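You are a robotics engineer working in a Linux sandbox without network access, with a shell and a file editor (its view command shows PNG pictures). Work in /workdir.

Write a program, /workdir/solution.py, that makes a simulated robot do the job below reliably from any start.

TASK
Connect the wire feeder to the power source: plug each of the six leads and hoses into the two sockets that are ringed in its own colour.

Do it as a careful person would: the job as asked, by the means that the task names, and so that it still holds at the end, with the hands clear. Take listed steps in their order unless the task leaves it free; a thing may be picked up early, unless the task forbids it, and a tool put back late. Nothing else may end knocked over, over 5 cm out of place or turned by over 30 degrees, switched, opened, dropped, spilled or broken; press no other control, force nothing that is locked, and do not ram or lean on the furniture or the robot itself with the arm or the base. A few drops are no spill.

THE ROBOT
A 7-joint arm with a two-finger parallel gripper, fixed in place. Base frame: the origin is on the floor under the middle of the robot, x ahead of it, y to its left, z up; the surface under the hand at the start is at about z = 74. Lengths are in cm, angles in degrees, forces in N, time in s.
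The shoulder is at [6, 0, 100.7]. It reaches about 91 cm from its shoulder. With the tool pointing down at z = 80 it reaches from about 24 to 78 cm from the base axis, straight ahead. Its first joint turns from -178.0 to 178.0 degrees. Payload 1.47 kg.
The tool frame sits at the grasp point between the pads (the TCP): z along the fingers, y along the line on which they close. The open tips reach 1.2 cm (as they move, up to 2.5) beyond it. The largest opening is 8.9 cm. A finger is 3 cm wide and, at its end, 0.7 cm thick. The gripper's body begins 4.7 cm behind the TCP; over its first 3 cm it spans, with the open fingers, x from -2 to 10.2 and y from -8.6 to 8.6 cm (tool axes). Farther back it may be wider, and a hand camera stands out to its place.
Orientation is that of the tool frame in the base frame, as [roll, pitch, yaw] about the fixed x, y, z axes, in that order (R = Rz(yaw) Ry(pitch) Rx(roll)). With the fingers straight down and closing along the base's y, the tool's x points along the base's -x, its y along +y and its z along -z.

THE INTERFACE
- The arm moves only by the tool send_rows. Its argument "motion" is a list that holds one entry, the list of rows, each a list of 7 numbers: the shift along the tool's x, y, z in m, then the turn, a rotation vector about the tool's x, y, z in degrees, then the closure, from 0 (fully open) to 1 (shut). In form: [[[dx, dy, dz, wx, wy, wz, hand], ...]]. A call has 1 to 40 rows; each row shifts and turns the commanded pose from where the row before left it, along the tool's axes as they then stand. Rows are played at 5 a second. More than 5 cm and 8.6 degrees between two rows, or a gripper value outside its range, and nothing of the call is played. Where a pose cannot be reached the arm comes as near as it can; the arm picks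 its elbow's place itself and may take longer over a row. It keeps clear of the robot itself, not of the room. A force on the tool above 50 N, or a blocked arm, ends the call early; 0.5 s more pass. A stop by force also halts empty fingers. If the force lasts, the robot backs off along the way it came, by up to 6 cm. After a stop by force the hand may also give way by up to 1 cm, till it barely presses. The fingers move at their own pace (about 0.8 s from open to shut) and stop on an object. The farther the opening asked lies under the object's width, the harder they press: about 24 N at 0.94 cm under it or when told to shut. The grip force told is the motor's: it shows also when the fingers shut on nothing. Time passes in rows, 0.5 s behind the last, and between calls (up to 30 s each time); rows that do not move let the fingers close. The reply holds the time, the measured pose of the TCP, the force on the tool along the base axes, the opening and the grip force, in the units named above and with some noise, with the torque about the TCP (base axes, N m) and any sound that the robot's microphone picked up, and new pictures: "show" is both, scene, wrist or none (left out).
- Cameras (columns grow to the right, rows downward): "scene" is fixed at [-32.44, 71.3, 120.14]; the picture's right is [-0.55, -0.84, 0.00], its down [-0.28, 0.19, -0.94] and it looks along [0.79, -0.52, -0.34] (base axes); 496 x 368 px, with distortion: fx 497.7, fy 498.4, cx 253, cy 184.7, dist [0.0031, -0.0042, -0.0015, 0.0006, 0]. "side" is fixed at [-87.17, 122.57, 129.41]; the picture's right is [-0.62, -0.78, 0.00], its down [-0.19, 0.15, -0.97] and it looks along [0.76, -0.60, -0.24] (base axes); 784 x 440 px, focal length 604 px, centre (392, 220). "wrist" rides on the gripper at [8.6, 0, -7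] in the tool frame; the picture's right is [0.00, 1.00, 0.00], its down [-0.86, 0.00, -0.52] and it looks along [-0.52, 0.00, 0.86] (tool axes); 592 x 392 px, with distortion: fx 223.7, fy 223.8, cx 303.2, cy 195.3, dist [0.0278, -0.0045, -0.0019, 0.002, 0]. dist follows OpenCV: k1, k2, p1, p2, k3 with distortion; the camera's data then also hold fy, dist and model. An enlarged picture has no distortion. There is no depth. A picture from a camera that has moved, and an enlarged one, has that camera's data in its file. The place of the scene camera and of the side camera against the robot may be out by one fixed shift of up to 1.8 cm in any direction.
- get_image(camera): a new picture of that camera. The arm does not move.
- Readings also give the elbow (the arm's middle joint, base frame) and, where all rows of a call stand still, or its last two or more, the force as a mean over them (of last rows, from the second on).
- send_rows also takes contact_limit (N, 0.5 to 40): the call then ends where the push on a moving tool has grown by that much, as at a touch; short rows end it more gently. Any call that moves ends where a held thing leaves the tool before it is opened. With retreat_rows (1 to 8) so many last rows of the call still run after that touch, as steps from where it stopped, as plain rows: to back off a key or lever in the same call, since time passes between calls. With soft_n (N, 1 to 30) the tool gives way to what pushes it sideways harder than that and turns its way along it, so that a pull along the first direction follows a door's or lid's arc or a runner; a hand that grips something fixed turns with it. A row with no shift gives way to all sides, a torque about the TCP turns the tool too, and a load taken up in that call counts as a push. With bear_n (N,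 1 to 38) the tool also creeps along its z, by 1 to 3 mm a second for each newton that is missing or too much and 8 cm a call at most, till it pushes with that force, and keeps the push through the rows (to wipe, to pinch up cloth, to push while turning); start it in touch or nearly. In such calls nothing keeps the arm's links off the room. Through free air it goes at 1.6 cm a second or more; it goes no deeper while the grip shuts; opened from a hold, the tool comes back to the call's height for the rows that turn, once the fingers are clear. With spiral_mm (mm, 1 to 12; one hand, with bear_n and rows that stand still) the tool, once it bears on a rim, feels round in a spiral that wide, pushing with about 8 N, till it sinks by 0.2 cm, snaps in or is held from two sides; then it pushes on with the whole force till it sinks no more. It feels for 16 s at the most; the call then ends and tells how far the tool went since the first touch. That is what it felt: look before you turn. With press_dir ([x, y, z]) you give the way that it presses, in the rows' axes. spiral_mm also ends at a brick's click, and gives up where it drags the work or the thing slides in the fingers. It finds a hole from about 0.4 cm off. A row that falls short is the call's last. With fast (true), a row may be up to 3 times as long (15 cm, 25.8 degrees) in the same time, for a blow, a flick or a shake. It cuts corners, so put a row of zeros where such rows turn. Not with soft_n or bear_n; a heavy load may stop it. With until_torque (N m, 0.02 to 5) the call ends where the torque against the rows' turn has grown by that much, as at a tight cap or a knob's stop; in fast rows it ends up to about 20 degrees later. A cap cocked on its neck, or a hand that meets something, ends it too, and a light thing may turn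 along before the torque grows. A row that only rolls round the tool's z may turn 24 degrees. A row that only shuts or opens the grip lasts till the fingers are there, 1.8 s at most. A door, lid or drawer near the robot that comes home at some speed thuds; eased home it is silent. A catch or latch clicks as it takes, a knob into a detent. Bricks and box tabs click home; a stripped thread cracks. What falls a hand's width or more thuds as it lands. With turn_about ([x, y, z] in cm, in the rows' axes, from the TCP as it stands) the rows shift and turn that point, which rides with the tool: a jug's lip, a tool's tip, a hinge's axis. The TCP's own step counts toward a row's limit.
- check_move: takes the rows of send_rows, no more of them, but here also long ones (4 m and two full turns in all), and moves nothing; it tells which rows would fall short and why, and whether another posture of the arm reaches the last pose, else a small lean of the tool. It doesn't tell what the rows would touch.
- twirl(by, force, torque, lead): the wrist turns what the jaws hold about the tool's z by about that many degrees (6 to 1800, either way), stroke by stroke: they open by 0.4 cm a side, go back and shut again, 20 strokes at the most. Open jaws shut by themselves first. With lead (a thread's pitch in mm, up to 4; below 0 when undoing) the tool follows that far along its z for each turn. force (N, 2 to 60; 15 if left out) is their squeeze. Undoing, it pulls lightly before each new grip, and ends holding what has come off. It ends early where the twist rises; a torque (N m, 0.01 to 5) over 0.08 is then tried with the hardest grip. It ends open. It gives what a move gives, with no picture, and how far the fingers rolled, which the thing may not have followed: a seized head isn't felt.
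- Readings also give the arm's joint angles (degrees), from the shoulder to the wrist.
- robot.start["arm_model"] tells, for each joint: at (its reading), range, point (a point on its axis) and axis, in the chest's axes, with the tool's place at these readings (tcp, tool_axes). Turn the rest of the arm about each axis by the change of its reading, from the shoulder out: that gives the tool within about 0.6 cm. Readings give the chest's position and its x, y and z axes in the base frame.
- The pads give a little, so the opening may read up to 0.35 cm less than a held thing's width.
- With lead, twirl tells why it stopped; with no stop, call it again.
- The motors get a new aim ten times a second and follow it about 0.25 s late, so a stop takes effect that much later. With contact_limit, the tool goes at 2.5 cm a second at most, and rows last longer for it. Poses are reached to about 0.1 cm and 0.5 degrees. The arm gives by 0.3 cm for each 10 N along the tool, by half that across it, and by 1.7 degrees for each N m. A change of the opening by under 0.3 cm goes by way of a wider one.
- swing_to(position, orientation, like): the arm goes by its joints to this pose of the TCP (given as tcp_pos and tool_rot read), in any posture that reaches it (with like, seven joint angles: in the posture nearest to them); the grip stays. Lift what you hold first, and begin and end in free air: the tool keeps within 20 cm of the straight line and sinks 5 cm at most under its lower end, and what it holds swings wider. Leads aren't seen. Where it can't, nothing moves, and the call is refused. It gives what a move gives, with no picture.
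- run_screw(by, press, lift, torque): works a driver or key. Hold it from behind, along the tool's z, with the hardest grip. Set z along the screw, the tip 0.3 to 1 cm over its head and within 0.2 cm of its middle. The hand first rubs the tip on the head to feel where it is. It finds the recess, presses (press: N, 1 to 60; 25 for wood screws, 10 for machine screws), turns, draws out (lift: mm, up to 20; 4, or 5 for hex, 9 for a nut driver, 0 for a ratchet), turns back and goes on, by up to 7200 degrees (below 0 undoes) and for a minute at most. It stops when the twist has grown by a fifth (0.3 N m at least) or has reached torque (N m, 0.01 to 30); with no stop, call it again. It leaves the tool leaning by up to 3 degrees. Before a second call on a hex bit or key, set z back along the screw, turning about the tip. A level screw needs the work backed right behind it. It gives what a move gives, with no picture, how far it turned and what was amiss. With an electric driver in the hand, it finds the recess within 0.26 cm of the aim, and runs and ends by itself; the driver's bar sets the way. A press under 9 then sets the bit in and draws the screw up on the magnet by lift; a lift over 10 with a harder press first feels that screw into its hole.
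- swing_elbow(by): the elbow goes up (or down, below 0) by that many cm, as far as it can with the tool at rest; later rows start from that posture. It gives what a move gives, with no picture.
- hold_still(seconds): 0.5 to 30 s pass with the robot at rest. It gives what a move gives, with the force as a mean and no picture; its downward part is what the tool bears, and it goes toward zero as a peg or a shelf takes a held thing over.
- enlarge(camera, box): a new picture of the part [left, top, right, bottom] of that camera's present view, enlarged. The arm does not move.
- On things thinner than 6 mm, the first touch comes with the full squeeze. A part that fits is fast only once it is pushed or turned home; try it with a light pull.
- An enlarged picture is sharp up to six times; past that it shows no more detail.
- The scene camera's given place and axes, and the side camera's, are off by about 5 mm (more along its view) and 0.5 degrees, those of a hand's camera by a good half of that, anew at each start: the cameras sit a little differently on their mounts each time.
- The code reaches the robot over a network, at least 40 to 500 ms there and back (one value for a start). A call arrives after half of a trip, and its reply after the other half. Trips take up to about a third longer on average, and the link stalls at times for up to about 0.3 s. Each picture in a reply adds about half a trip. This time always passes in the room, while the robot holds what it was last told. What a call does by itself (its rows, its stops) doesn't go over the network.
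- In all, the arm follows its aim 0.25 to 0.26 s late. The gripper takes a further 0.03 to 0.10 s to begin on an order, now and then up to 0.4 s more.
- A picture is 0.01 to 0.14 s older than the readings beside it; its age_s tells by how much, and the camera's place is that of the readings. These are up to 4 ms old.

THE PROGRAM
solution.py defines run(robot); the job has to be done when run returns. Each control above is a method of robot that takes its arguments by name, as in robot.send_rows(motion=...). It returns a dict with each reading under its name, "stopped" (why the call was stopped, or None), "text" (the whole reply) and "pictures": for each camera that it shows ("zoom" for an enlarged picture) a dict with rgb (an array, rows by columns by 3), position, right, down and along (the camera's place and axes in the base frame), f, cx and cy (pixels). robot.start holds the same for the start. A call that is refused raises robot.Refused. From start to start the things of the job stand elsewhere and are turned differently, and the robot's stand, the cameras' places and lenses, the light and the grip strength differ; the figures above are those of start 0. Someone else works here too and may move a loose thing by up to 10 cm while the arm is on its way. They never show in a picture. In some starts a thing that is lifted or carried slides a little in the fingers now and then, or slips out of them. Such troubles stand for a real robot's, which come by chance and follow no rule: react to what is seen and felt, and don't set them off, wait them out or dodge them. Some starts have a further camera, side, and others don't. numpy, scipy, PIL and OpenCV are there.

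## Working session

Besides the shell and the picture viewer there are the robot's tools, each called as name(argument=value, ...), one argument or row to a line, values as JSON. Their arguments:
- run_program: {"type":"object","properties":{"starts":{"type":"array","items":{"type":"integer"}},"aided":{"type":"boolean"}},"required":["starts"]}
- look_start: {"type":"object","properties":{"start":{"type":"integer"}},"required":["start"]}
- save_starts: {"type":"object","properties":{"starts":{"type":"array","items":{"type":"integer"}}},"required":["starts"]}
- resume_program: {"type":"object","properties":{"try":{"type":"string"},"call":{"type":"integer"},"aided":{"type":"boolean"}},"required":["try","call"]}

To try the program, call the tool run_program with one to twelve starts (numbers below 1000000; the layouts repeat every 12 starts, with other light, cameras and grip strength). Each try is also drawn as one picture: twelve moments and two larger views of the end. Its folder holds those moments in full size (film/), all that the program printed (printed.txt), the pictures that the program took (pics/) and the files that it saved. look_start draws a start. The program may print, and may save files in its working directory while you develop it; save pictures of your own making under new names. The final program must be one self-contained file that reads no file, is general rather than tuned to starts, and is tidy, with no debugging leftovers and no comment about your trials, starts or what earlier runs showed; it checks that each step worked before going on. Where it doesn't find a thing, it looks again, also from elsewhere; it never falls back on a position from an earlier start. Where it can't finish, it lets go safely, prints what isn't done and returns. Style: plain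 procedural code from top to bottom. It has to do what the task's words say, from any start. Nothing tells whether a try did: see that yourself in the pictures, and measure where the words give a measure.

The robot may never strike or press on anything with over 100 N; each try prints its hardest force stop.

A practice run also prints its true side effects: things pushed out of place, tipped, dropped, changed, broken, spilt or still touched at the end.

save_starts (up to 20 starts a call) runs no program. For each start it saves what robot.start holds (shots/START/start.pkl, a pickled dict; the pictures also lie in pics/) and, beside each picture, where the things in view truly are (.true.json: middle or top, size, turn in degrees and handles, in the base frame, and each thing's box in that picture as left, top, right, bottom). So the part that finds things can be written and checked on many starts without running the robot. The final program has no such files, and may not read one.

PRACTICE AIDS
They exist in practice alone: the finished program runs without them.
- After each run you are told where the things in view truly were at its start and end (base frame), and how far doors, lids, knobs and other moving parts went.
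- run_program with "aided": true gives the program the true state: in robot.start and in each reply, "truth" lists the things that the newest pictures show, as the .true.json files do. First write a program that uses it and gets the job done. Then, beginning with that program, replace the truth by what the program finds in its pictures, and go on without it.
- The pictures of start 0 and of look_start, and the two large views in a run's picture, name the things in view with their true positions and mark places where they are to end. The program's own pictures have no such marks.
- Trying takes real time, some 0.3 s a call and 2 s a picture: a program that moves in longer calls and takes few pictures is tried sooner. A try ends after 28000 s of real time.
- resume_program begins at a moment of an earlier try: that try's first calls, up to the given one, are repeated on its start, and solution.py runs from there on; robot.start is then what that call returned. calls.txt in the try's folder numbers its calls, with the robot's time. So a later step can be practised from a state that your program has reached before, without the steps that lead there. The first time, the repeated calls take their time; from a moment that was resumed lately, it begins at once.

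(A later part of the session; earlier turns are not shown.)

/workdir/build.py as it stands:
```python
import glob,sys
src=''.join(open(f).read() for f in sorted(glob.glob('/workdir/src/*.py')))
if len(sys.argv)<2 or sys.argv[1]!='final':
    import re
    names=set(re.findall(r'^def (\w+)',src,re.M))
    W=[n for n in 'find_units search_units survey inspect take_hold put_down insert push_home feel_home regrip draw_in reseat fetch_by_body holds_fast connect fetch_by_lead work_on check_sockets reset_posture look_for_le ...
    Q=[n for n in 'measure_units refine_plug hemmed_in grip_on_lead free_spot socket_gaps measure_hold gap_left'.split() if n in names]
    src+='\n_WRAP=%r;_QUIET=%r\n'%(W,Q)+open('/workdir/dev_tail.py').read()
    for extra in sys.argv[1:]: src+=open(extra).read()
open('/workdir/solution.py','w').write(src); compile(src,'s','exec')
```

```bash
cd /workdir && cat src/h_job.py; cat dev_tail.py; cat s.sh
```

```text
# ---------------------------------------------------------------- the job

def other_end(plug):
    return next((other for other in S.plugs if other.colour == plug.colour and other is not plug), None)


def unit_for(plug):
    """The unit that this end of a lead goes to, chosen so that the lead gets no curl."""
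    units, other = open_sockets(plug.colour), other_end(plug)
    if len(units) == 1 or other is None:
        return min(units, key=lambda unit: np.linalg.norm(socket_of(unit, plug.colour) - plug.middle))
    this, that, chord = (wrap(heading_of(way) - S.bench.heading) for way in (plug.axis, other.axis, other.middle - plug.middle))
    bend = wrap(chord - this - 180.0) + wrap(that - chord) - that + this
    return units[0] if bend > 0.0 else units[1]


def nearer_the_edge(plug, other):
    """Whether this end of a lead lies well out toward the bench's edge, where a move of the other end could push it over."""
    return in_unit(S.bench, plug.middle)[0] < min(-23.0, in_unit(S.bench, other.middle)[0] - 7.0)


def cost_of(plug, cramped):
    """The lowest goes first: cramped plugs, those that seated leads would cover, and those whose lead covers or drags no other."""
    unit, partner = unit_for(plug), other_end(plug)
    cost = 0.03 * np.linalg.norm(plug.middle - S.position) + 12.0 * setbacks_of(plug) ** 2 + 20.0 * (plug.score < 0.55)
    if any(other is plug for other in cramped):
        return cost + room_from_units(plug.middle[None])[0] - 20.0
    leading = partner if partner is not None and nearer_the_edge(plug, partner) else plug
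    cost += room_from_units(leading.middle[None])[0] + 12.0 * ramp(abs(in_unit(S.bench, plug.middle)[1]), 30.0, 38.0)
    for other in S.plugs:
        if other is not plug:
            depth, left, _ = in_unit(unit, other.middle)
            toward_middle = (left - socket_left(unit, plug.colour)) * (-1.0 if unit is S.units[0] else 1.0)
            cost += 14.0 * (depth > -17.0 and -5.0 < toward_middle < 13.0)
            cost += 150.0 * (depth > -9.0 and abs(toward_middle) < 9.0 and any(other is stuck for stuck in cramped))
    if partner is not None:
        cost += 0.5 * max(0.0, np.linalg.norm(socket_of(unit, plug.colour) - partner.middle) - SLACK_SPAN) + 40.0 * nearer_the_edge(partner, plug)
    elif len(open_sockets(plug.colour)) == 2:       # its other end may be hanging off the bench
        cost -= 10.0
    return cost


def connect(plug, wide):
    """Take a plug to its socket; if it won't go in, lay it down again."""
    grip, unit = None if hemmed_in(plug) else grip_to_insert(plug, WIDE_GRIP if plug.lies_free else NARROW_GRIP), unit_for(plug)
    if grip is None:
        return "no room"
    if not take_hold(grip, (1.6, 2.05)):
        return "missed"
    hold, heading = hold_on(plug), heading_of(plug.axis)
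    rise(grip.lift)
    if holding() and insert(unit, hold):
        unit.filled.add(plug.colour)
        forget(plug)
        return "plugged in"
    if holding(0.15):
        rise(UP)
        spot = free_spot(wide, plug.colour, plug.middle, heading)
        put_down(spot, heading, float(np.clip(hold.lean, 10.0, 30.0)))
    else:
        spot = S.position * [1.0, 1.0, 0.0] + S.table * UP
        let_go()
    plug.middle = spot + BODY_RADIUS * UP
    return "put back"


def fetch_by_body(plug, wide):
    """Lay a plug down where it has room, pointing a way that the hand can take it from."""
    grip = None if hemmed_in(plug) and not setbacks_of(plug) else upright_grip(plug, NARROW_GRIP, 32.0)
    if grip is None:
        return "no room"
    turn = wrap(heading_of(plug.axis) - azimuth(plug.middle))
    change = np.clip(turn, -115.0, 115.0) - turn
    spot = free_spot(wide, plug.colour, plug.middle, heading_of(plug.axis) + change)
    if not fetch(grip, (1.4, 2.9), spot, grip.angles[0] + change):
        return "missed"
    plug.middle, plug.axis = spot + BODY_RADIUS * UP, level(heading_of(plug.axis) + change)
    return "moved"


def fetch_by_lead(plug, wide):
    """Draw a plug that cannot be gripped into the open by its lead."""
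    behind = plug.middle - 4.6 * plug.axis
    go_above(behind - 3.0 * plug.axis, heading_of(plug.axis), 21.0, tilt=GRIP_TILT)
    grip = grip_on_lead(loose_things(look()), plug.colour, behind, 14.0 + 5.0 * max(0, setbacks_of(plug) - 1))
    if grip is None:
        return "no room"
    spot = free_spot(wide, plug.colour, plug.middle, heading_of(plug.axis))
    if not fetch(grip, (0.15, 1.3), spot + (grip.position - plug.middle) * [1.0, 1.0, 0.0], grip.angles[0]):
        return "missed"
    plug.middle = spot + BODY_RADIUS * UP
    return "moved"


def work_on(noted):
    """One go at a plug: plug it in, or else move it to a better place; the way least tried here comes first."""
    found = inspect(noted)
    if found is None:
        S.setbacks.append((noted.colour, noted.middle, inspect))
        return
    plug, wide = found
    place = plug.middle
    for way in sorted((connect, fetch_by_body, fetch_by_lead), key=lambda way: setbacks_of(plug, way)):
        outcome = way(plug, wide)
        if outcome != "no room":
            break
    if outcome == "plugged in":
        S.searches[plug.colour] = 0
    else:
        S.setbacks.append((plug.colour, place, insert if outcome == "put back" else way))


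def workable_plugs():
    """The loose plugs, but for those that have defied every way of gripping them where they lie."""
    return [plug for plug in S.plugs if open_sockets(plug.colour) and setbacks_of(plug) < 6]


def missing_colours():
    """The colours with more empty sockets than workable plugs."""
    return {colour for colour in COLOURS if len(open_sockets(colour)) > sum(plug.colour == colour for plug in workable_plugs())}


def draw_in(colour, views):
    """Draw the far part of a lead toward its other end, for a plug that hangs over the bench's edge or lies hidden."""
    ends = ([on_unit(unit, -11.0, socket_left(unit, colour), -SOCKET_HEIGHT) for unit in S.units if colour in unit.filled]
            + [plug.middle for plug in workable_plugs() if plug.colour == colour] + [S.bench.middle])
    end = on_unit(S.bench, -11.0, in_unit(S.bench, ends[0])[1], -SOCKET_HEIGHT)
    missed = [place for name, place, way in S.setbacks if name == colour and way is draw_in]
    stretches = sorted((stretch for view in views for stretch in find_lead(view, colour) if np.linalg.norm(stretch.middle - end) > 6.0),
                       key=lambda stretch: 8.0 * sum(np.linalg.norm(stretch.middle - place) < 5.0 for place in missed) - np.linalg.norm(stretch.middle - end))
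    far = next((stretch for stretch in stretches if upright_grip(stretch, LEAD_GRIP, 15.0) is not None), None)
    if far is None:
        return
    heading = min(heading_of(far.axis), heading_of(-far.axis), key=lambda way: abs(wrap(way - azimuth(far.middle))))
    go_above(far.middle, heading, 21.0, tilt=GRIP_TILT)
    grip = grip_on_lead(loose_things(look()), colour, far.middle, 14.0)
    left = in_unit(S.bench, far.middle)[1]
    spot = on_unit(S.bench, -11.0, left + np.clip(in_unit(S.bench, end)[1] - left, -13.0, 13.0), -SOCKET_HEIGHT)
    if grip is None or not fetch(grip, (0.15, 1.3), spot, grip.angles[0]):
        S.setbacks.append((colour, far.middle, draw_in))


def socket_gaps(unit):
    """For each colour, how far the plug in this unit's socket stands off the panel; None for an empty socket."""
    gaps = {}
    for colours in (unit.colours[3:], unit.colours[:3]):
        middle = np.mean([seated_plug(unit, colour, 1.0).middle for colour in colours], axis=0)
        go_above(middle, unit.heading, 19.0, tilt=GRIP_TILT)
        view = look(at=middle + 8.0 * np.array([level(unit.heading + 90.0), level(unit.heading - 90.0)]))
        gaps.update({colour: seat_gap(view, unit, colour) for colour in colours})
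    return gaps


def check_sockets():
    """Look at every socket, push home the plugs that stand proud and note which sockets are filled."""
    for unit in S.units:
        gaps = socket_gaps(unit)
        for _ in range(2):
            proud = [colour for colour, gap in gaps.items() if gap is not None and gap > SEATED_GAP]
            for colour in proud:
                reseat(unit, colour, gaps[colour])
            if proud:
                gaps = socket_gaps(unit)
        unit.filled = {colour for colour, gap in gaps.items() if gap is not None}
        unit.proud = {colour for colour in unit.filled if gaps[colour] > SEATED_GAP}


def look_for_missing(colours, depth):
    """Look round for the missing plugs; failing that in the sockets, and then along their leads."""
    views = survey(depth)
    for colour in colours & missing_colours():
        S.searches[colour] += 1
        if S.searches[colour] == 2 and any(name == colour and way is insert for name, _, way in S.setbacks):
            check_sockets()
        elif S.searches[colour] >= 3:
            draw_in(colour, views)


def connect_all():
    """Work on the loose plugs one by one; look round when one is missing, and for longer once nothing else is left to do."""
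    S.searches = dict.fromkeys(COLOURS, 0)
    depths = itertools.cycle((-20.0, -12.0, -16.0))
    while len(S.setbacks) < MOST_SETBACKS:
        plugs = workable_plugs()
        missing = {colour for colour in missing_colours()
                   if S.searches[colour] < (MOST_SEARCHES if not plugs else 2 if len(open_sockets(colour)) == 2 else MOST_SEARCHES - 2)}
        if missing:
            look_for_missing(missing, next(depths))
        elif plugs:
            cramped = [plug for plug in plugs if room_from_units(plug.middle[None])[0] < 9.0 and grip_to_insert(plug, WIDE_GRIP) is None]
            work_on(min(plugs, key=lambda plug: cost_of(plug, cramped)))
        else:
            break


def run(robot):
    S.robot, S.reply, S.closure, S.wary = robot, robot.start, closure_for(1.0), False
    S.position, S.axes = measured_pose()
    S.mount, S.gains, S.table = np.zeros(6), np.ones(3, np.float32), 74.0
    S.units, S.plugs, S.setbacks = [], [], []
    S.bench = SimpleNamespace(heading=azimuth(S.position))
    if not find_units(best_rows(rough_rows())):
        print("Not done: the two rows of sockets were not found, so no lead is plugged in.")
        return

    for _ in range(3):
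        connect_all()
        check_sockets()
        if all(len(unit.filled - unit.proud) == len(COLOURS) for unit in S.units):
            break

    go_above(on_unit(S.bench, -14.0, 0.0, 0.0), S.bench.heading, 28.0, tilt=5.0)
    for unit, name in zip(S.units, ("left", "right")):
        for colour in COLOURS:
            if colour not in unit.filled - unit.proud:
                print(f"Not done: the {colour} lead is not fully plugged into the {name} unit.")


# ======== dev instrumentation
import pickle as _pk, time as _t, traceback as _tb
_OUT=open('out.txt','w'); _LOG=[]; _N=[0]; _D=[0]; _TRUTH=[None]
def _f(x):
    if isinstance(x,np.ndarray): return str(np.round(x,2).tolist()).replace(' ','') if x.size<10 else 'arr'
    if isinstance(x,(float,np.floating)): return '%.2f'%x
    if isinstance(x,SimpleNamespace):
        if hasattr(x,'rgb'): return 'view%s'%getattr(x,'n','')
        if hasattr(x,'axis'): return '<%s %s h%.0f p%.0f s%.2f>'%(x.colour,_f(x.middle),heading_of(x.axis),np.degrees(np.arcsin(x.axis[2])),getattr(x,'score',0))
        if hasattr(x,'filled'): return '<unit %s h%.1f s%.2f>'%(_f(x.middle),x.heading,x.score)
        return '<'+' '.join(k+'='+_f(v) for k,v in vars(x).items() if k!='lift')+'>'
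    if isinstance(x,(list,tuple)): return '('+' '.join(map(_f,x))+')'
    if isinstance(x,dict): return ' '.join(k[:3]+':'+_f(v) for k,v in x.items())
    return str(x)
def _say(*a): _OUT.write(' '*_D[0]+' '.join(x if isinstance(x,str) else _f(x) for x in a)+'\n'); _OUT.flush()
def _wrap(name,args=True):
    f=globals()[name]
    def g(*a,**k):
        _say('>',name,*(a if args else ())); _D[0]+=1
        try: r=f(*a,**k)
        finally: _D[0]-=1
        if r is not None: _say('<',name,r)
        return r
    g.nm=name; globals()[name]=g
def _quiet(name):
    f=globals()[name]
    def g(*a,**k):
        r=f(*a,**k); _say('=',name,r); return r
    g.nm=name; globals()[name]=g
for _n in _WRAP: _wrap(_n)
for _n in _QUIET: _quiet(_n)
class _Robot:
    def __init__(s,r): s._r=r; s.start=r.start; s.Refused=r.Refused
    def __getattr__(s,n):
        def g(**k):
            r=getattr(s._r,n)(**k); _N[0]+=1
            if r.get('truth'): _TRUTH[0]=r['truth']
            if 'tcp_pos' in r:
                extra=[l for l in r['text'].split('\n') if 'heard' in l or 'short' in l or 'spiral' in l or 'sank' in l]
                _say('.c%d'%_N[0],'t%.0f'%r['clock'],n[:5],str(len(k['motion'][0])) if 'motion' in k else '',','.join(x[:7] for x in k if x!='motion'),np.array(r['tcp_pos']),np.round(hand_angles(Rotation.from_euler('xyz',r['tool_rot'],degrees=True).as_matrix())),'F',np.array(r['wrist_force']),'w',r['width'],'J',np.round(r['joint angles']).astype(int),('STOP '+str(r['stopped'])) if r['stopped'] else '',*extra)
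            return r
        return g
_look=look
def look(at=None):
    v=_look(at); v.n=len(_LOG)
    state=dict(units=[dict(vars(u),filled=set(u.filled)) for u in S.units],mount=S.mount.copy(),table=S.table,bench=dict(vars(S.bench)),plugs=[dict(vars(p)) for p in S.plugs],setbacks=[(c,p,None) for c,p,_ in S.setbacks],closure=S.closure,position=S.position,axes=S.axes)
    _LOG.append(dict(view={k:(x if k!='rgb' else cv2.imencode('.png',x)[1]) for k,x in vars(v).items() if k!='maps'},truth=_TRUTH[0],call=_N[0],state=state))
    _say('VIEW',str(v.n),'call',str(_N[0])); return v
_mh=measure_hold
def measure_hold(h):
    r=_mh(h); _say('hold',h); return r
_note=note_plugs
def note_plugs(v):
    _note(v); _say('plugs',*['%s[%.0f,%.0f]%.2f'%(p.colour[:3],*p.middle[:2],p.score) for p in S.plugs])
_run=run
def run(robot):
    t0=_t.time()
    try: _run(_Robot(robot))
    except Exception: _say(_tb.format_exc()); print(_tb.format_exc()[-600:])
    _pk.dump(_LOG,open('log.pkl','wb')); print('real %.0f s, clock %.0f, setbacks %s'%(_t.time()-t0,S.reply['clock'],[c[:3]+':'+getattr(w,'nm',w.__name__) for c,_,w in S.setbacks]))
#!/bin/bash
# summary of a run: one line per work_on
awk '{sub(/^ +/,"")} /> work_on/{printf "\n%d %s %s %s:",NR,$3,$4,$7; next}
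/^VIEW/{v=$2}
/> take_hold <pos/{match($0,/angles=\([^)]*\)/); split(substr($0,RSTART+8,RLENGTH-9),a," "); printf " v%s t%d r%d",v,a[2],a[3]}
/^< (connect|fetch_by_body|fetch_by_lead) /{printf " %s=%s%s",$2,$3,$4}
/< push_home False/{printf " PUSHFAIL"} /< feel_home/{printf " feel=%s",$3} /> regrip/{printf " REGRIP"} /measure_hold False/{printf " BADHOLD(v%s)",v}
/holds_fast False/{printf " LOOSE"} /> reset_post/{printf " RESET"} /> survey/{printf "\n%d SURVEY v%s",NR,v} /> draw_in/{printf "\n%d DRAW %s",NR,$3} /> reseat/{printf " RESEAT"}
/= socket_gaps/{$1="";$2=""; printf "\n  gaps v%s%s",v,$0} /passed its limit|blocked/{printf " FORCESTOP@%d",NR} /left the tool|thud|pop|crack/{printf " SOUND@%d",NR} /Traceback|Error/{printf "\n%s",$0} END{print ""}' runs/$1/out.txt | sed 's/<//g; s/>:/:/; s/connect=pluggedin/OK/' | awk '/:( v[0-9]+ t20 r0) OK$/{printf "%s ",substr($2,1,3); next} {print ""; printf "%s ",$0} END{print ""}' | grep -v '^ *$'
```

```bash
cd /workdir && python3 build.py && cp -r src src_v5
```

```text
(no output)
```

run_program(
  starts=[97,109,121,133,145,99,100,101,105,107],
  aided=true,
)

```text
start 97: the program ran to its end; ended at 856 s after 305 calls; force stops 0; side effects: none; picture: runs/022_start97/film.png
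truly, at the start (base frame, cm): black weld lead middle [41.2, 20.7, 74.8]; black plug middle [22.5, 48.2, 75.0], turned 35.0 degrees; black plug middle [62.9, -4.3, 74.9], turned 48.0 degrees; green gas hose middle [25.7, 45.9, 77.5]; green plug middle [2.8, 48.5, 74.9], turned 54.0 degrees; green plug middle [29.7, 68.8, 83.7], turned -166.0 degrees; blue water hose middle [42.1, 23.4, 74.4]; blue plug middle [17.6, 45.8, 74.9], turned 48.0 degrees; blue plug middle [66.5, 0.8, 74.9], turned 47.0 degrees; red water hose middle [35.6, 35.9, 74.4]; red plug middle [12.1, 59.4, 74.9], turned 48.0 degrees; red plug middle [58.8, 12.1, 74.9], turned 45.0 degrees; yellow motor lead middle [49.0, 29.7, 74.4]; yellow plug middle [23.9, 51.3, 74.9], turned 49.0 degrees; yellow plug middle [74.1, 8.2, 74.9], turned 49.0 degrees; purple sensor lead middle [38.9, 43.3, 74.4]
truly, at the end (base frame, cm): black weld lead middle [35.2, 37.6, 77.0]; black plug middle [26.0, 63.0, 78.8], turned -43.0 degrees; black plug middle [57.1, 32.8, 78.8], turned 138.0 degrees; green gas hose middle [34.9, 40.3, 77.7]; green plug middle [29.5, 59.4, 78.8], turned -43.0 degrees; green plug middle [53.3, 36.1, 78.8], turned 136.0 degrees; blue water hose middle [42.9, 30.3, 76.8]; blue plug middle [33.0, 55.8, 78.8], turned -44.0 degrees; blue plug middle [68.2, 22.7, 78.8], turned 137.0 degrees; red water hose middle [37.6, 29.9, 76.4]; red plug middle [36.6, 52.4, 78.8], turned -45.0 degrees; red plug middle [60.8, 29.4, 78.8], turned 138.0 degrees; yellow motor lead middle [46.9, 26.6, 75.7]; yellow plug middle [40.1, 48.8, 78.8], turned -45.0 degrees; yellow plug middle [71.8, 19.3, 78.7], turned 138.0 degrees; purple sensor lead middle [43.9, 28.9, 76.0]
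real 817 s, clock 856, setbacks ['gre:fetch_by_body', 'pur:fetch_by_body', 'red:fetch_by_lead', 'gre:fetch_by_lead']

start 109: the program ran to its end; ended at 778 s after 282 calls; force stops 0; side effects: none; picture: runs/022_start109/film.png
truly, at the start (base frame, cm): black weld lead middle [41.2, 20.7, 74.8]; black plug middle [22.5, 48.2, 75.0], turned 35.0 degrees; black plug middle [62.9, -4.3, 74.9], turned 48.0 degrees; green gas hose middle [25.7, 45.9, 77.5]; green plug middle [2.8, 48.5, 74.9], turned 54.0 degrees; green plug middle [29.7, 68.8, 83.7], turned -166.0 degrees; blue water hose middle [42.1, 23.4, 74.4]; blue plug middle [17.6, 45.8, 74.9], turned 48.0 degrees; blue plug middle [66.5, 0.8, 74.9], turned 47.0 degrees; red water hose middle [35.6, 35.9, 74.4]; red plug middle [12.1, 59.4, 74.9], turned 48.0 degrees; red plug middle [58.8, 12.1, 74.9], turned 45.0 degrees; yellow motor lead middle [49.0, 29.7, 74.4]; yellow plug middle [23.9, 51.3, 74.9], turned 49.0 degrees; yellow plug middle [74.1, 8.2, 74.9], turned 49.0 degrees; purple sensor lead middle [38.9, 43.3, 74.4]
truly, at the end (base frame, cm): black weld lead middle [33.5, 37.9, 76.5]; black plug middle [26.0, 62.9, 78.7], turned -44.0 degrees; black plug middle [57.1, 32.8, 78.8], turned 139.0 degrees; green gas hose middle [35.4, 40.5, 78.3]; green plug middle [29.5, 59.4, 78.8], turned -44.0 degrees; green plug middle [53.3, 36.1, 78.8], turned 137.0 degrees; blue water hose middle [42.6, 30.2, 77.1]; blue plug middle [33.1, 55.8, 78.8], turned -43.0 degrees; blue plug middle [68.2, 22.8, 78.8], turned 137.0 degrees; red water hose middle [37.6, 33.2, 75.9]; red plug middle [36.6, 52.4, 78.8], turned -45.0 degrees; red plug middle [60.8, 29.4, 78.8],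 turned 138.0 degrees; yellow motor lead middle [46.8, 25.1, 75.7]; yellow plug middle [40.1, 48.8, 78.7], turned -44.0 degrees; yellow plug middle [71.8, 19.3, 78.8], turned 139.0 degrees; purple sensor lead middle [41.8, 30.5, 75.9]
real 787 s, clock 778, setbacks ['gre:fetch_by_body', 'pur:fetch_by_body', 'gre:fetch_by_lead']

start 121: the program ran to its end; ended at 806 s after 304 calls; force stops 0; side effects: none; picture: runs/022_start121/film.png
truly, at the start (base frame, cm): black weld lead middle [41.2, 20.7, 74.8]; black plug middle [22.5, 48.2, 75.0], turned 35.0 degrees; black plug middle [62.9, -4.3, 74.9], turned 48.0 degrees; green gas hose middle [25.7, 45.9, 77.5]; green plug middle [2.8, 48.5, 74.9], turned 54.0 degrees; green plug middle [29.7, 68.8, 83.7], turned -166.0 degrees; blue water hose middle [42.1, 23.4, 74.4]; blue plug middle [17.6, 45.8, 74.9], turned 48.0 degrees; blue plug middle [66.5, 0.8, 74.9], turned 47.0 degrees; red water hose middle [35.6, 35.9, 74.4]; red plug middle [12.1, 59.4, 74.9], turned 48.0 degrees; red plug middle [58.8, 12.1, 74.9], turned 45.0 degrees; yellow motor lead middle [49.0, 29.7, 74.4]; yellow plug middle [23.9, 51.3, 74.9], turned 49.0 degrees; yellow plug middle [74.1, 8.2, 74.9], turned 49.0 degrees; purple sensor lead middle [38.9, 43.3, 74.4]
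truly, at the end (base frame, cm): black weld lead middle [32.9, 38.1, 76.9]; black plug middle [26.0, 63.0, 78.8], turned -44.0 degrees; black plug middle [57.1, 32.8, 78.8], turned 138.0 degrees; green gas hose middle [35.4, 40.8, 77.5]; green plug middle [29.5, 59.3, 78.8], turned -42.0 degrees; green plug middle [53.3, 36.2, 78.8], turned -44.0 degrees; blue water hose middle [41.7, 31.0, 77.5]; blue plug middle [33.1, 55.9, 78.8], turned -43.0 degrees; blue plug middle [68.2, 22.8, 78.7], turned 137.0 degrees; red water hose middle [37.5, 31.5, 75.6]; red plug middle [36.6, 52.4, 78.8], turned -45.0 degrees; red plug middle [60.8, 29.4, 78.8], turned 138.0 degrees; yellow motor lead middle [45.8, 27.2, 75.8]; yellow plug middle [40.0, 48.8, 78.7], turned -45.0 degrees; yellow plug middle [71.8, 19.4, 78.8], turned 138.0 degrees; purple sensor lead middle [43.7, 29.7, 76.0]
real 909 s, clock 806, setbacks ['gre:fetch_by_body', 'pur:fetch_by_body', 'gre:insert']

start 133: the program ran to its end; ended at 919 s after 330 calls; force stops 0; side effects: none; picture: runs/022_start133/film.png
truly, at the start (base frame, cm): black weld lead middle [41.2, 20.7, 74.8]; black plug middle [22.5, 48.2, 75.0], turned 35.0 degrees; black plug middle [62.9, -4.3, 74.9], turned 48.0 degrees; green gas hose middle [25.7, 45.9, 77.5]; green plug middle [2.8, 48.5, 74.9], turned 54.0 degrees; green plug middle [29.7, 68.8, 83.7], turned -166.0 degrees; blue water hose middle [42.1, 23.4, 74.4]; blue plug middle [17.6, 45.8, 74.9], turned 48.0 degrees; blue plug middle [66.5, 0.8, 74.9], turned 47.0 degrees; red water hose middle [35.6, 35.9, 74.4]; red plug middle [12.1, 59.4, 74.9], turned 48.0 degrees; red plug middle [58.8, 12.1, 74.9], turned 45.0 degrees; yellow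 motor lead middle [49.0, 29.7, 74.4]; yellow plug middle [23.9, 51.3, 74.9], turned 49.0 degrees; yellow plug middle [74.1, 8.2, 74.9], turned 49.0 degrees; purple sensor lead middle [38.9, 43.3, 74.4]
truly, at the end (base frame, cm): black weld lead middle [34.8, 37.8, 76.8]; black plug middle [26.0, 63.0, 78.8], turned -43.0 degrees; black plug middle [57.1, 32.8, 78.8], turned 138.0 degrees; green gas hose middle [35.3, 39.1, 76.8]; green plug middle [29.4, 59.3, 78.8], turned -43.0 degrees; green plug middle [53.3, 36.2, 78.8], turned 136.0 degrees; blue water hose middle [42.7, 30.4, 76.7]; blue plug middle [33.0, 55.9, 78.8], turned -44.0 degrees; blue plug middle [68.2, 22.7, 78.8], turned 138.0 degrees; red water hose middle [37.0, 31.7, 76.0]; red plug middle [36.5, 52.4, 78.8], turned -46.0 degrees; red plug middle [60.8, 29.4, 78.8], turned 138.0 degrees; yellow motor lead middle [46.8, 25.1, 75.7]; yellow plug middle [40.1, 48.8, 78.7], turned -43.0 degrees; yellow plug middle [71.8, 19.3, 78.7], turned 137.0 degrees; purple sensor lead middle [45.3, 27.1, 76.1]
real 943 s, clock 919, setbacks ['gre:fetch_by_body', 'pur:fetch_by_body', 'red:fetch_by_lead', 'gre:fetch_by_lead', 'gre:fetch_by_lead', 'gre:fetch_by_lead', 'gre:fetch_by_body']

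start 145: the program ran to its end; ended at 760 s after 288 calls; force stops 0; side effects: none; picture: runs/022_start145/film.png
truly, at the start (base frame, cm): black weld lead middle [41.2, 20.7, 74.8]; black plug middle [22.5, 48.2, 75.0], turned 35.0 degrees; black plug middle [62.9, -4.3, 74.9], turned 48.0 degrees; green gas hose middle [25.7, 45.9, 77.5]; green plug middle [2.8, 48.5, 74.9], turned 54.0 degrees; green plug middle [29.7, 68.8, 83.7], turned -166.0 degrees; blue water hose middle [42.1, 23.4, 74.4]; blue plug middle [17.6, 45.8, 74.9], turned 48.0 degrees; blue plug middle [66.5, 0.8, 74.9], turned 47.0 degrees; red water hose middle [35.6, 35.9, 74.4]; red plug middle [12.1, 59.4, 74.9], turned 48.0 degrees; red plug middle [58.8, 12.1, 74.9], turned 45.0 degrees; yellow motor lead middle [49.0, 29.7, 74.4]; yellow plug middle [23.9, 51.3, 74.9], turned 49.0 degrees; yellow plug middle [74.1, 8.2, 74.9], turned 49.0 degrees; purple sensor lead middle [38.9, 43.3, 74.4]
truly, at the end (base frame, cm): black weld lead middle [35.3, 36.7, 78.1]; black plug middle [26.0, 62.9, 78.8], turned -42.0 degrees; black plug middle [57.1, 32.8, 78.8], turned 139.0 degrees; green gas hose middle [33.9, 40.7, 77.9]; green plug middle [29.5, 59.4, 78.8], turned -43.0 degrees; green plug middle [53.2, 36.2, 78.8], turned 135.0 degrees; blue water hose middle [41.8, 31.2, 78.1]; blue plug middle [33.0, 55.9, 78.8], turned -44.0 degrees; blue plug middle [68.2, 22.8, 78.8], turned 137.0 degrees; red water hose middle [39.4, 31.2, 76.7]; red plug middle [36.5, 52.4, 78.8], turned -46.0 degrees; red plug middle [60.8, 29.4, 78.8], turned -177.0 degrees; yellow motor lead middle [47.1, 26.6, 75.5]; yellow plug middle [40.0, 48.8, 78.8], turned -45.0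 degrees; yellow plug middle [71.8, 19.3, 78.7], turned 138.0 degrees; purple sensor lead middle [43.0, 32.4, 76.3]
real 759 s, clock 760, setbacks ['gre:fetch_by_body', 'pur:fetch_by_body', 'gre:fetch_by_lead', 'gre:fetch_by_body']

start 99: the program ran to its end; ended at 757 s after 280 calls; force stops 0; side effects: none; picture: runs/022_start99/film.png
truly, at the start (base frame, cm): black weld lead middle [38.2, 6.9, 74.4]; black plug middle [38.8, 40.2, 74.9], turned -1.0 degrees; black plug middle [37.8, -26.4, 74.9], turned -1.0 degrees; green gas hose middle [43.1, 13.3, 74.4]; green plug middle [44.2, 46.5, 74.9], turned -2.0 degrees; green plug middle [41.9, -19.8, 74.9], turned -2.0 degrees; blue water hose middle [46.5, -4.0, 74.4]; blue plug middle [47.1, 29.2, 74.9], turned -1.0 degrees; blue plug middle [46.0, -37.2, 74.9], turned -1.0 degrees; red water hose middle [61.9, 22.6, 74.4]; red plug middle [65.8, 55.5, 74.9], turned -14.0 degrees; red plug middle [59.0, -10.5, 74.9], turned -6.0 degrees; yellow motor lead middle [52.6, 9.1, 74.4]; yellow plug middle [53.0, 42.2, 74.9], turned -1.0 degrees; yellow plug middle [52.2, -24.0, 74.9], turned -1.0 degrees; purple sensor lead middle [57.4, 10.0, 74.4]
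truly, at the end (base frame, cm): black weld lead middle [47.8, 14.5, 76.5]; black plug middle [59.5, 37.6, 78.8], turned -90.0 degrees; black plug middle [62.0, -7.1, 78.8], turned 95.0 degrees; green gas hose middle [45.3, 15.0, 75.8]; green plug middle [59.4, 32.6, 78.7], turned -91.0 degrees; green plug middle [61.4, -2.2, 78.8], turned 95.0 degrees; blue water hose middle [50.2, 2.5, 76.3]; blue plug middle [59.3, 27.6, 78.7], turned -89.0 degrees; blue plug middle [63.3, -22.0, 78.8], turned 94.0 degrees; red water hose middle [50.6, 7.2, 75.8]; red plug middle [59.2, 22.6, 78.9], turned -93.0 degrees; red plug middle [62.3, -12.2, 78.8], turned 96.0 degrees; yellow motor lead middle [51.5, -2.6, 75.8]; yellow plug middle [59.1, 17.6, 78.8], turned -90.0 degrees; yellow plug middle [63.6, -27.1, 78.7], turned 93.0 degrees; purple sensor lead middle [49.3, 2.8, 76.2]
real 734 s, clock 756, setbacks ['red:fetch_by_body', 'pur:fetch_by_body', 'red:fetch_by_body']

start 100: the program ran to its end; ended at 789 s after 328 calls; force stops 0; side effects: none; picture: runs/022_start100/film.png
truly, at the start (base frame, cm): black weld lead middle [34.9, 21.5, 74.4]; black plug middle [10.9, 44.6, 74.9], turned 46.0 degrees; black plug middle [59.1, -1.5, 74.9], turned 47.0 degrees; green gas hose middle [28.8, 30.5, 74.4]; green plug middle [4.7, 53.3, 74.9], turned 45.0 degrees; green plug middle [55.7, 11.7, 74.9], turned 67.0 degrees; blue water hose middle [45.4, 26.2, 74.7]; blue plug middle [31.1, 55.8, 74.9], turned 23.0 degrees; blue plug middle [66.6, 1.9, 74.9], turned 58.0 degrees; red water hose middle [30.8, 32.6, 74.4]; red plug middle [8.0, 56.4, 74.9], turned 43.0 degrees; red plug middle [57.7, 14.1, 74.9], turned 65.0 degrees; yellow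 motor lead middle [46.6, 30.5, 74.4]; yellow plug middle [22.9, 53.5, 74.9], turned 46.0 degrees; yellow plug middle [70.4, 7.4, 74.9], turned 46.0 degrees; purple sensor lead middle [43.9, 38.8, 74.4]
truly, at the end (base frame, cm): black weld lead middle [30.4, 37.3, 76.5]; black plug middle [24.4, 62.2, 78.7], turned -41.0 degrees; black plug middle [56.0, 31.9, 78.7], turned 131.0 degrees; green gas hose middle [29.4, 35.8, 76.3]; green plug middle [28.1, 58.9, 78.7], turned -41.0 degrees; green plug middle [52.7, 35.6, 78.8], turned 131.0 degrees; blue water hose middle [40.4, 29.3, 76.2]; blue plug middle [31.9, 55.6, 78.7], turned -40.0 degrees; blue plug middle [65.8, 20.6, 78.7], turned 130.0 degrees; red water hose middle [35.1, 31.6, 75.9]; red plug middle [35.6, 52.3, 78.8], turned -42.0 degrees; red plug middle [59.2, 28.1, 78.8], turned 131.0 degrees; yellow motor lead middle [44.8, 24.3, 75.7]; yellow plug middle [39.3, 49.0, 78.7], turned -41.0 degrees; yellow plug middle [69.0, 16.7, 78.7], turned 131.0 degrees; purple sensor lead middle [39.3, 28.4, 76.1]
real 800 s, clock 789, setbacks ['blu:fetch_by_body', 'pur:fetch_by_body', 'pur:fetch_by_body', 'pur:inspect', 'pur:fetch_by_body', 'bla:inspect']

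start 101: the program ran to its end; ended at 980 s after 359 calls; force stops 0; side effects: none; picture: runs/022_start101/film.png
truly, at the start (base frame, cm): black weld lead middle [36.6, -1.4, 74.4]; black plug middle [36.6, 31.9, 74.9], turned 0.0 degrees; black plug middle [36.8, -34.7, 74.9], turned 0.0 degrees; green gas hose middle [41.8, 10.8, 74.4]; green plug middle [40.6, 44.0, 74.9], turned 2.0 degrees; green plug middle [43.0, -22.3, 74.9], turned 2.0 degrees; blue water hose middle [58.2, -10.7, 74.5]; blue plug middle [59.1, 22.3, 74.9], turned -8.0 degrees; blue plug middle [58.5, -43.8, 74.9], turned -1.0 degrees; red water hose middle [48.4, 7.4, 74.4]; red plug middle [48.6, 40.6, 74.9], turned 0.0 degrees; red plug middle [48.2, -25.7, 74.9], turned 0.0 degrees; yellow motor lead middle [51.5, -1.1, 74.4]; yellow plug middle [51.8, 32.0, 74.9], turned -1.0 degrees; yellow plug middle [51.1, -34.2, 74.9], turned -1.0 degrees; purple sensor lead middle [59.8, 7.4, 74.4]
truly, at the end (base frame, cm): black weld lead middle [47.6, 12.8, 76.5]; black plug middle [64.3, 33.5, 78.8], turned -88.0 degrees; black plug middle [58.6, -9.3, 78.7], turned 88.0 degrees; green gas hose middle [45.8, 13.1, 75.9]; green plug middle [64.3, 28.5, 78.8], turned -89.0 degrees; green plug middle [58.6, -4.3, 78.7], turned 88.0 degrees; blue water hose middle [49.5, 0.5, 75.9]; blue plug middle [64.4, 23.4, 78.8], turned -88.0 degrees; blue plug middle [58.1, -24.3, 78.7], turned 87.0 degrees; red water hose middle [46.0, 3.1, 75.8]; red plug middle [64.5, 18.5, 78.8], turned -89.0 degrees; red plug middle [58.3, -14.3, 78.7], turned 89.0 degrees; yellow motor lead middle [48.6, -5.9, 76.9]; yellow plug middle [64.5, 13.5, 78.7], turned -89.0 degrees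; yellow plug middle [57.9, -29.3, 78.9], turned 88.0 degrees; purple sensor lead middle [52.5, 0.3, 75.6]
real 841 s, clock 980, setbacks ['pur:fetch_by_body', 'pur:fetch_by_body', 'red:fetch_by_lead', 'red:fetch_by_body', 'blu:fetch_by_body', 'blu:fetch_by_lead', 'bla:inspect', 'red:connect']

start 105: the program ran to its end; ended at 699 s after 263 calls; force stops 0; side effects: none; picture: runs/022_start105/film.png
truly, at the start (base frame, cm): black weld lead middle [39.4, -18.1, 74.4]; black plug middle [39.5, 15.2, 74.9], turned 0.0 degrees; black plug middle [39.4, -51.4, 74.9], turned 0.0 degrees; green gas hose middle [43.3, -5.3, 74.4]; green plug middle [44.5, 27.9, 74.9], turned -4.0 degrees; green plug middle [42.5, -38.6, 74.9], turned -2.0 degrees; blue water hose middle [50.8, -24.4, 74.5]; blue plug middle [60.5, -29.0, 74.9], turned 172.0 degrees; blue plug middle [46.5, -50.9, 74.9], turned 1.0 degrees; red water hose middle [57.9, -2.3, 74.7]; red plug middle [51.4, 30.0, 74.9], turned 4.0 degrees; red plug middle [60.5, -34.5, 74.9], turned -13.0 degrees; yellow motor lead middle [49.3, -19.8, 74.6]; yellow plug middle [44.3, -25.1, 75.2], turned -161.0 degrees; yellow plug middle [52.1, -45.4, 74.9], turned -2.0 degrees; purple sensor lead middle [57.0, -6.5, 74.4]
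truly, at the end (base frame, cm): black weld lead middle [49.0, -1.9, 76.9]; black plug middle [59.5, 21.7, 78.8], turned -77.0 degrees; black plug middle [66.3, -20.8, 78.8], turned 91.0 degrees; green gas hose middle [47.6, -1.2, 76.1]; green plug middle [60.5, 16.8, 78.8], turned -77.0 degrees; green plug middle [66.1, -15.8, 78.8], turned 91.0 degrees; blue water hose middle [52.6, -11.8, 77.4]; blue plug middle [61.6, 12.0, 78.8], turned -77.0 degrees; blue plug middle [66.6, -35.7, 78.8], turned 90.0 degrees; red water hose middle [49.1, -7.8, 76.5]; red plug middle [62.8, 7.1, 78.8], turned -79.0 degrees; red plug middle [66.4, -25.7, 78.8], turned 112.0 degrees; yellow motor lead middle [55.9, -19.8, 77.5]; yellow plug middle [66.7, -40.7, 78.8], turned -90.0 degrees; yellow plug middle [63.8, 2.2, 78.7], turned 105.0 degrees; purple sensor lead middle [56.6, -10.6, 75.8]
real 737 s, clock 699, setbacks ['pur:fetch_by_body', 'blu:fetch_by_body']

start 107: the program ran to its end; ended at 806 s after 305 calls; force stops 0; side effects: none; picture: runs/022_start107/film.png
truly, at the start (base frame, cm): black weld lead middle [37.0, 22.9, 74.4]; black plug middle [13.3, 46.4, 74.9], turned 47.0 degrees; black plug middle [60.3, -0.9, 74.9], turned 44.0 degrees; green gas hose middle [25.7, 38.0, 74.4]; green plug middle [1.2, 60.4, 74.9], turned 47.0 degrees; green plug middle [49.7, 15.0, 74.9], turned 47.0 degrees; blue water hose middle [42.3, 26.5, 74.8]; blue plug middle [13.8, 43.0, 75.0], turned 156.0 degrees; blue plug middle [66.7, 4.4, 74.9], turned 143.0 degrees; red water hose middle [34.2, 34.0, 74.5]; red plug middle [12.7, 58.5, 74.9], turned 29.0 degrees; red plug middle [57.7, 11.1, 74.9], turned 40.0 degrees; yellow motor lead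 middle [42.7, 38.1, 74.4]; yellow plug middle [19.9, 62.1, 74.9], turned 44.0 degrees; yellow plug middle [65.5, 14.1, 74.9], turned 44.0 degrees; purple sensor lead middle [37.3, 50.8, 74.4]
truly, at the end (base frame, cm): black weld lead middle [31.9, 45.5, 76.9]; black plug middle [24.2, 68.9, 78.8], turned -46.0 degrees; black plug middle [58.3, 42.2, 78.8], turned 133.0 degrees; green gas hose middle [29.2, 46.1, 76.5]; green plug middle [27.5, 65.1, 78.7], turned -48.0 degrees; green plug middle [54.7, 45.6, 78.8], turned 135.0 degrees; blue water hose middle [43.1, 38.6, 76.6]; blue plug middle [30.8, 61.4, 78.8], turned -48.0 degrees; blue plug middle [68.8, 31.4, 78.8], turned 135.0 degrees; red water hose middle [35.8, 41.2, 76.0]; red plug middle [34.0, 57.7, 78.7], turned -49.0 degrees; red plug middle [61.7, 38.5, 78.7], turned 134.0 degrees; yellow motor lead middle [45.9, 31.4, 75.6]; yellow plug middle [37.3, 53.9, 78.7], turned -48.0 degrees; yellow plug middle [72.2, 27.9, 78.7], turned 134.0 degrees; purple sensor lead middle [40.3, 35.1, 75.4]
real 893 s, clock 806, setbacks ['pur:fetch_by_body', 'blu:fetch_by_lead', 'blu:fetch_by_lead', 'blu:fetch_by_lead']
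```

```bash
cd /workdir; for r in 97 109 121 133 145 99 100 101 105 107; do echo "== $r"; ./s.sh 022_start$r | cut -c1-220; done
```

```text
== 97
 RESET 
38 green [29.72,69.21,83.69] s0.94: RESET connect=noroom v9 t30 r-19 fetch_by_body=moved 
71 purple [63.45,21.09,74.89] s0.96: connect=noroom v11 t0 r6 fetch_by_body=moved 
100 yellow [23.87,51.25,74.89] s0.91: v13 t20 r0 PUSHFAIL feel=True OK red pur yel pur 
291 red [13.6,58.56,74.89] s0.87: connect=noroom fetch_by_body=noroom v30 t0 r0 fetch_by_lead=missed 
321 SURVEY v30 
339 black [63.04,-4.35,74.89] s1.00: RESET v36 t20 r0 OK 
380 black [22.15,48.46,74.89] s0.84: RESET v39 t20 r0 OK blu gre 
493 green [13.3,55.23,74.89] s0.70: connect=noroom fetch_by_body=noroom v49 t0 r0 fetch_by_lead=moved gre blu red 
  gaps v60  blu:0.15 gre:0.15 bla:0.05 pur:0.10 yel:0.10 red:0.15 
  gaps v62  red:0.05 bla:0.05 gre:0.05 yel:0.05 blu:0.05 pur:0.05 
== 109
 RESET 
38 green [29.9,69.18,83.7] s0.91: RESET connect=noroom v9 t40 r-19 fetch_by_body=missed 
66 purple [63.25,21.19,74.9] s0.96: connect=noroom v11 t0 r6 fetch_by_body=moved 
95 green [29.74,68.54,83.7] s1.00: connect=noroom v14 t40 r0 fetch_by_lead=moved yel pur red yel pur red bla bla 
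415 blue [18.54,46.69,74.9] s0.82: v40 t20 r0 PUSHFAIL REGRIP OK 
461 SURVEY v41 blu gre gre 
  gaps v56  blu:0.10 gre:0.10 bla:-0.00 pur:0.10 yel:0.15 red:0.10 
  gaps v58  red:0.05 bla:-0.05 gre:0.10 yel:0.05 blu:0.05 pur:0.05 
== 121
 RESET 
38 green [29.73,69.11,83.68] s0.91: RESET connect=noroom v9 t30 r-19 fetch_by_body=moved 
71 purple [63.29,21.18,74.88] s0.98: connect=noroom v11 t0 r6 fetch_by_body=moved yel pur red yel pur red bla bla 
389 green [13.21,44.35,74.88] s0.95: RESET v37 t20 r0 OK 
430 green [15.94,64.31,74.88] s0.73: v40 t20 r0 PUSHFAIL feel=False feel=False REGRIP PUSHFAIL LOOSE connect=putback gre blu blu 
  gaps v54  blu:0.10 gre:0.15 bla:-0.00 pur:0.05 yel:0.10 red:0.10 
  gaps v56  red:0.05 bla:0.05 gre:0.05 yel:0.05 blu:0.10 pur:0.10 
== 133
 RESET 
38 green [29.71,69.08,83.7] s0.93: RESET connect=noroom v9 t40 r-19 fetch_by_body=moved 
71 purple [63.37,21.1,74.9] s0.96: connect=noroom v11 t0 r6 fetch_by_body=moved yel pur red yel pur 
280 red [13.66,58.44,74.9] s0.90: connect=noroom fetch_by_body=noroom v29 t0 r0 fetch_by_lead=missed bla bla 
382 blue [17.89,45.81,74.9] s0.78: RESET v37 t20 r0 OK gre 
459 green [13.2,55.89,74.9] s0.79: connect=noroom fetch_by_body=noroom v44 t0 r0 fetch_by_lead=moved 
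494 green [12.31,52.58,74.9] s1.00: connect=noroom fetch_by_body=noroom v47 t0 r0 fetch_by_lead=moved 
529 green [15.57,48.51,74.9] s1.00: connect=noroom fetch_by_body=noroom v50 t0 r0 fetch_by_lead=moved red 
599 green [17.05,48.59,74.9] s0.74: connect=noroom v55 t0 r0 fetch_by_body=moved gre blu 
  gaps v63  blu:0.10 gre:0.20 bla:-0.00 pur:0.05 yel:0.10 red:0.10 
  gaps v65  red:0.10 bla:0.05 gre:0.10 yel:0.10 blu:0.10 pur:0.10 
== 145
 RESET RESET 
43 green [29.79,69.09,83.68] s0.94: RESET connect=noroom v9 t40 r-19 SOUND@68 fetch_by_body=missed 
72 purple [63.38,21.28,74.88] s0.94: connect=noroom v11 t0 r6 fetch_by_body=moved 
101 green [29.77,68.53,83.81] s1.00: connect=noroom v14 t40 r0 fetch_by_lead=moved yel pur 
205 green [18.4,67.65,74.88] s0.89: connect=noroom v22 t0 r0 fetch_by_body=moved red pur red yel bla bla gre gre blu blu 
  gaps v54  blu:0.05 gre:0.05 bla:-0.00 pur:0.10 yel:0.15 red:0.10 
  gaps v56  red:0.05 bla:-0.05 gre:0.05 yel:0.10 blu:0.05 pur:0.05 
== 99
 RESET 
38 red [58.92,-10.43,74.91] s0.97: RESET connect=noroom v9 t10 r-12 fetch_by_body=moved 
71 purple [57.12,43.32,74.91] s0.88: RESET connect=noroom v11 t20 r6 fetch_by_body=moved yel 
140 blue [46.91,29.56,74.91] s0.80: RESET v16 t20 r0 OK red 
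217 green [41.99,-19.89,74.91] s0.89: RESET v22 t20 r0 OK pur 
294 red [63.71,45.32,74.91] s0.97: connect=noroom v28 t0 r19 fetch_by_body=moved red pur yel blu bla gre bla 
  gaps v51  blu:0.10 gre:0.10 bla:0.05 pur:0.05 yel:0.05 red:0.05 
  gaps v53  red:0.05 bla:-0.00 gre:0.05 yel:0.10 blu:0.05 pur:0.10 
== 100
 RESET 
38 blue [30.85,56.01,74.91] s0.78: RESET connect=noroom v9 t30 r-19 fetch_by_body=moved 
71 purple [20.18,61.92,74.91] s0.96: connect=noroom v11 t30 r6 fetch_by_body=moved 
100 purple [67.59,15.64,74.91] s1.00: connect=noroom v13 t10 r19 fetch_by_body=moved yel 
165 purple [18.29,57.95,74.91] s0.88: 
173 SURVEY v18 
191 purple [42.23,46.74,74.91] s0.69: connect=noroom v24 t10 r25 fetch_by_body=moved 
220 purple [41.1,38.08,74.91] s0.88: v26 t20 r0 PUSHFAIL feel=True OK 
267 red [57.43,14.24,74.91] s0.96: RESET v30 t20 r0 OK blu gre pur blu yel red 
524 black [11.34,44.02,74.91] s1.00: RESET v51 t20 r0 OK gre 
601 black [58.93,-1.33,74.91] s1.00: 
609 black [46.34,8.75,74.91] s0.68: RESET v59 t20 r0 OK 
  gaps v62  blu:0.05 gre:0.05 bla:-0.05 pur:0.10 yel:0.30 red:0.10 RESEAT v62 t20 r0 PUSHFAIL PUSHFAIL 
  gaps v64  blu:0.05 gre:0.05 bla:-0.05 pur:0.10 yel:0.10 red:0.10 
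  gaps v66  red:0.10 bla:0.05 gre:0.10 yel:0.10 blu:0.10 pur:0.10 
== 101
 RESET RESET RESET 
75 purple [56.45,-25.38,74.94] s0.99: RESET connect=noroom v18 t0 r25 fetch_by_body=moved 
108 purple [62.23,40.48,74.94] s0.85: connect=noroom v20 t0 r19 fetch_by_body=moved pur 
173 red [48.18,-25.61,74.94] s0.89: connect=noroom fetch_by_body=noroom v26 t0 r0 fetch_by_lead=moved 
208 red [51.15,-23.99,74.94] s0.92: connect=noroom v28 t0 r0 fetch_by_body=missed blu yel red gre gre 
411 purple [46.64,-26.07,74.94] s0.95: RESET v45 t20 r0 OK 
451 blue [57.67,-33.64,74.94] s0.84: connect=noroom v48 t10 r25 SOUND@472 fetch_by_body=missed 
476 blue [57.38,-32.74,74.94] s0.97: connect=noroom v51 t20 r15 fetch_by_lead=moved blu yel 
580 black [36.56,31.47,74.94] s0.87: RESET v59 t20 r0 OK 
621 black [36.78,-34.71,74.94] s1.00: RESET 
634 SURVEY v62 bla 
688 red [49.75,-25.85,74.94] s0.86: v71 t20 r0 connect=missed red 
  gaps v76  blu:0.05 gre:0.05 bla:-0.00 pur:-0.00 yel:-0.00 red:-0.00 
  gaps v78  red:0.10 bla:-0.00 gre:0.05 yel:0.05 blu:0.05 pur:0.05 
== 105
 RESET 
38 purple [56.92,26.71,74.91] s0.71: RESET connect=noroom v9 t30 r0 fetch_by_body=moved gre pur red 
180 red [60.57,-34.26,74.91] s0.93: v20 t20 r5 OK 
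216 blue [60.57,-28.75,74.91] s0.97: connect=noroom v23 t0 r0 fetch_by_body=moved pur gre blu blu yel yel bla 
497 black [39.55,14.67,74.91] s0.84: RESET v46 t20 r0 OK 
  gaps v49  blu:0.10 gre:0.10 bla:0.05 pur:0.05 yel:0.10 red:0.10 
  gaps v51  red:0.10 bla:0.05 gre:0.05 yel:-0.00 blu:0.05 pur:0.10 
== 107
 RESET 
38 yellow [19.97,62.07,74.91] s0.97: RESET v9 t20 r0 OK pur red yel 
186 purple [14.47,75.32,74.91] s0.95: connect=noroom v21 t10 r12 fetch_by_body=moved pur red 
287 green [49.48,15.21,74.91] s1.00: RESET v29 t20 r0 OK 
328 blue [13.99,43.02,74.91] s0.93: RESET connect=noroom fetch_by_body=noroom v33 t0 r0 fetch_by_lead=moved 
368 blue [20.83,45.19,74.91] s1.00: connect=noroom fetch_by_body=noroom v36 t0 r0 fetch_by_lead=moved blu 
440 blue [25.23,46.65,74.91] s1.00: connect=noroom fetch_by_body=noroom v42 t0 r0 fetch_by_lead=moved bla bla 
547 blue [17.47,47.56,74.91] s0.87: v50 t20 r0 PUSHFAIL feel=True OK gre 
  gaps v57  blu:0.10 gre:0.15 bla:0.05 pur:0.15 yel:0.10 red:0.20 
  gaps v59  red:0.15 bla:0.10 gre:0.10 yel:0.15 blu:0.15 pur:0.15 
```

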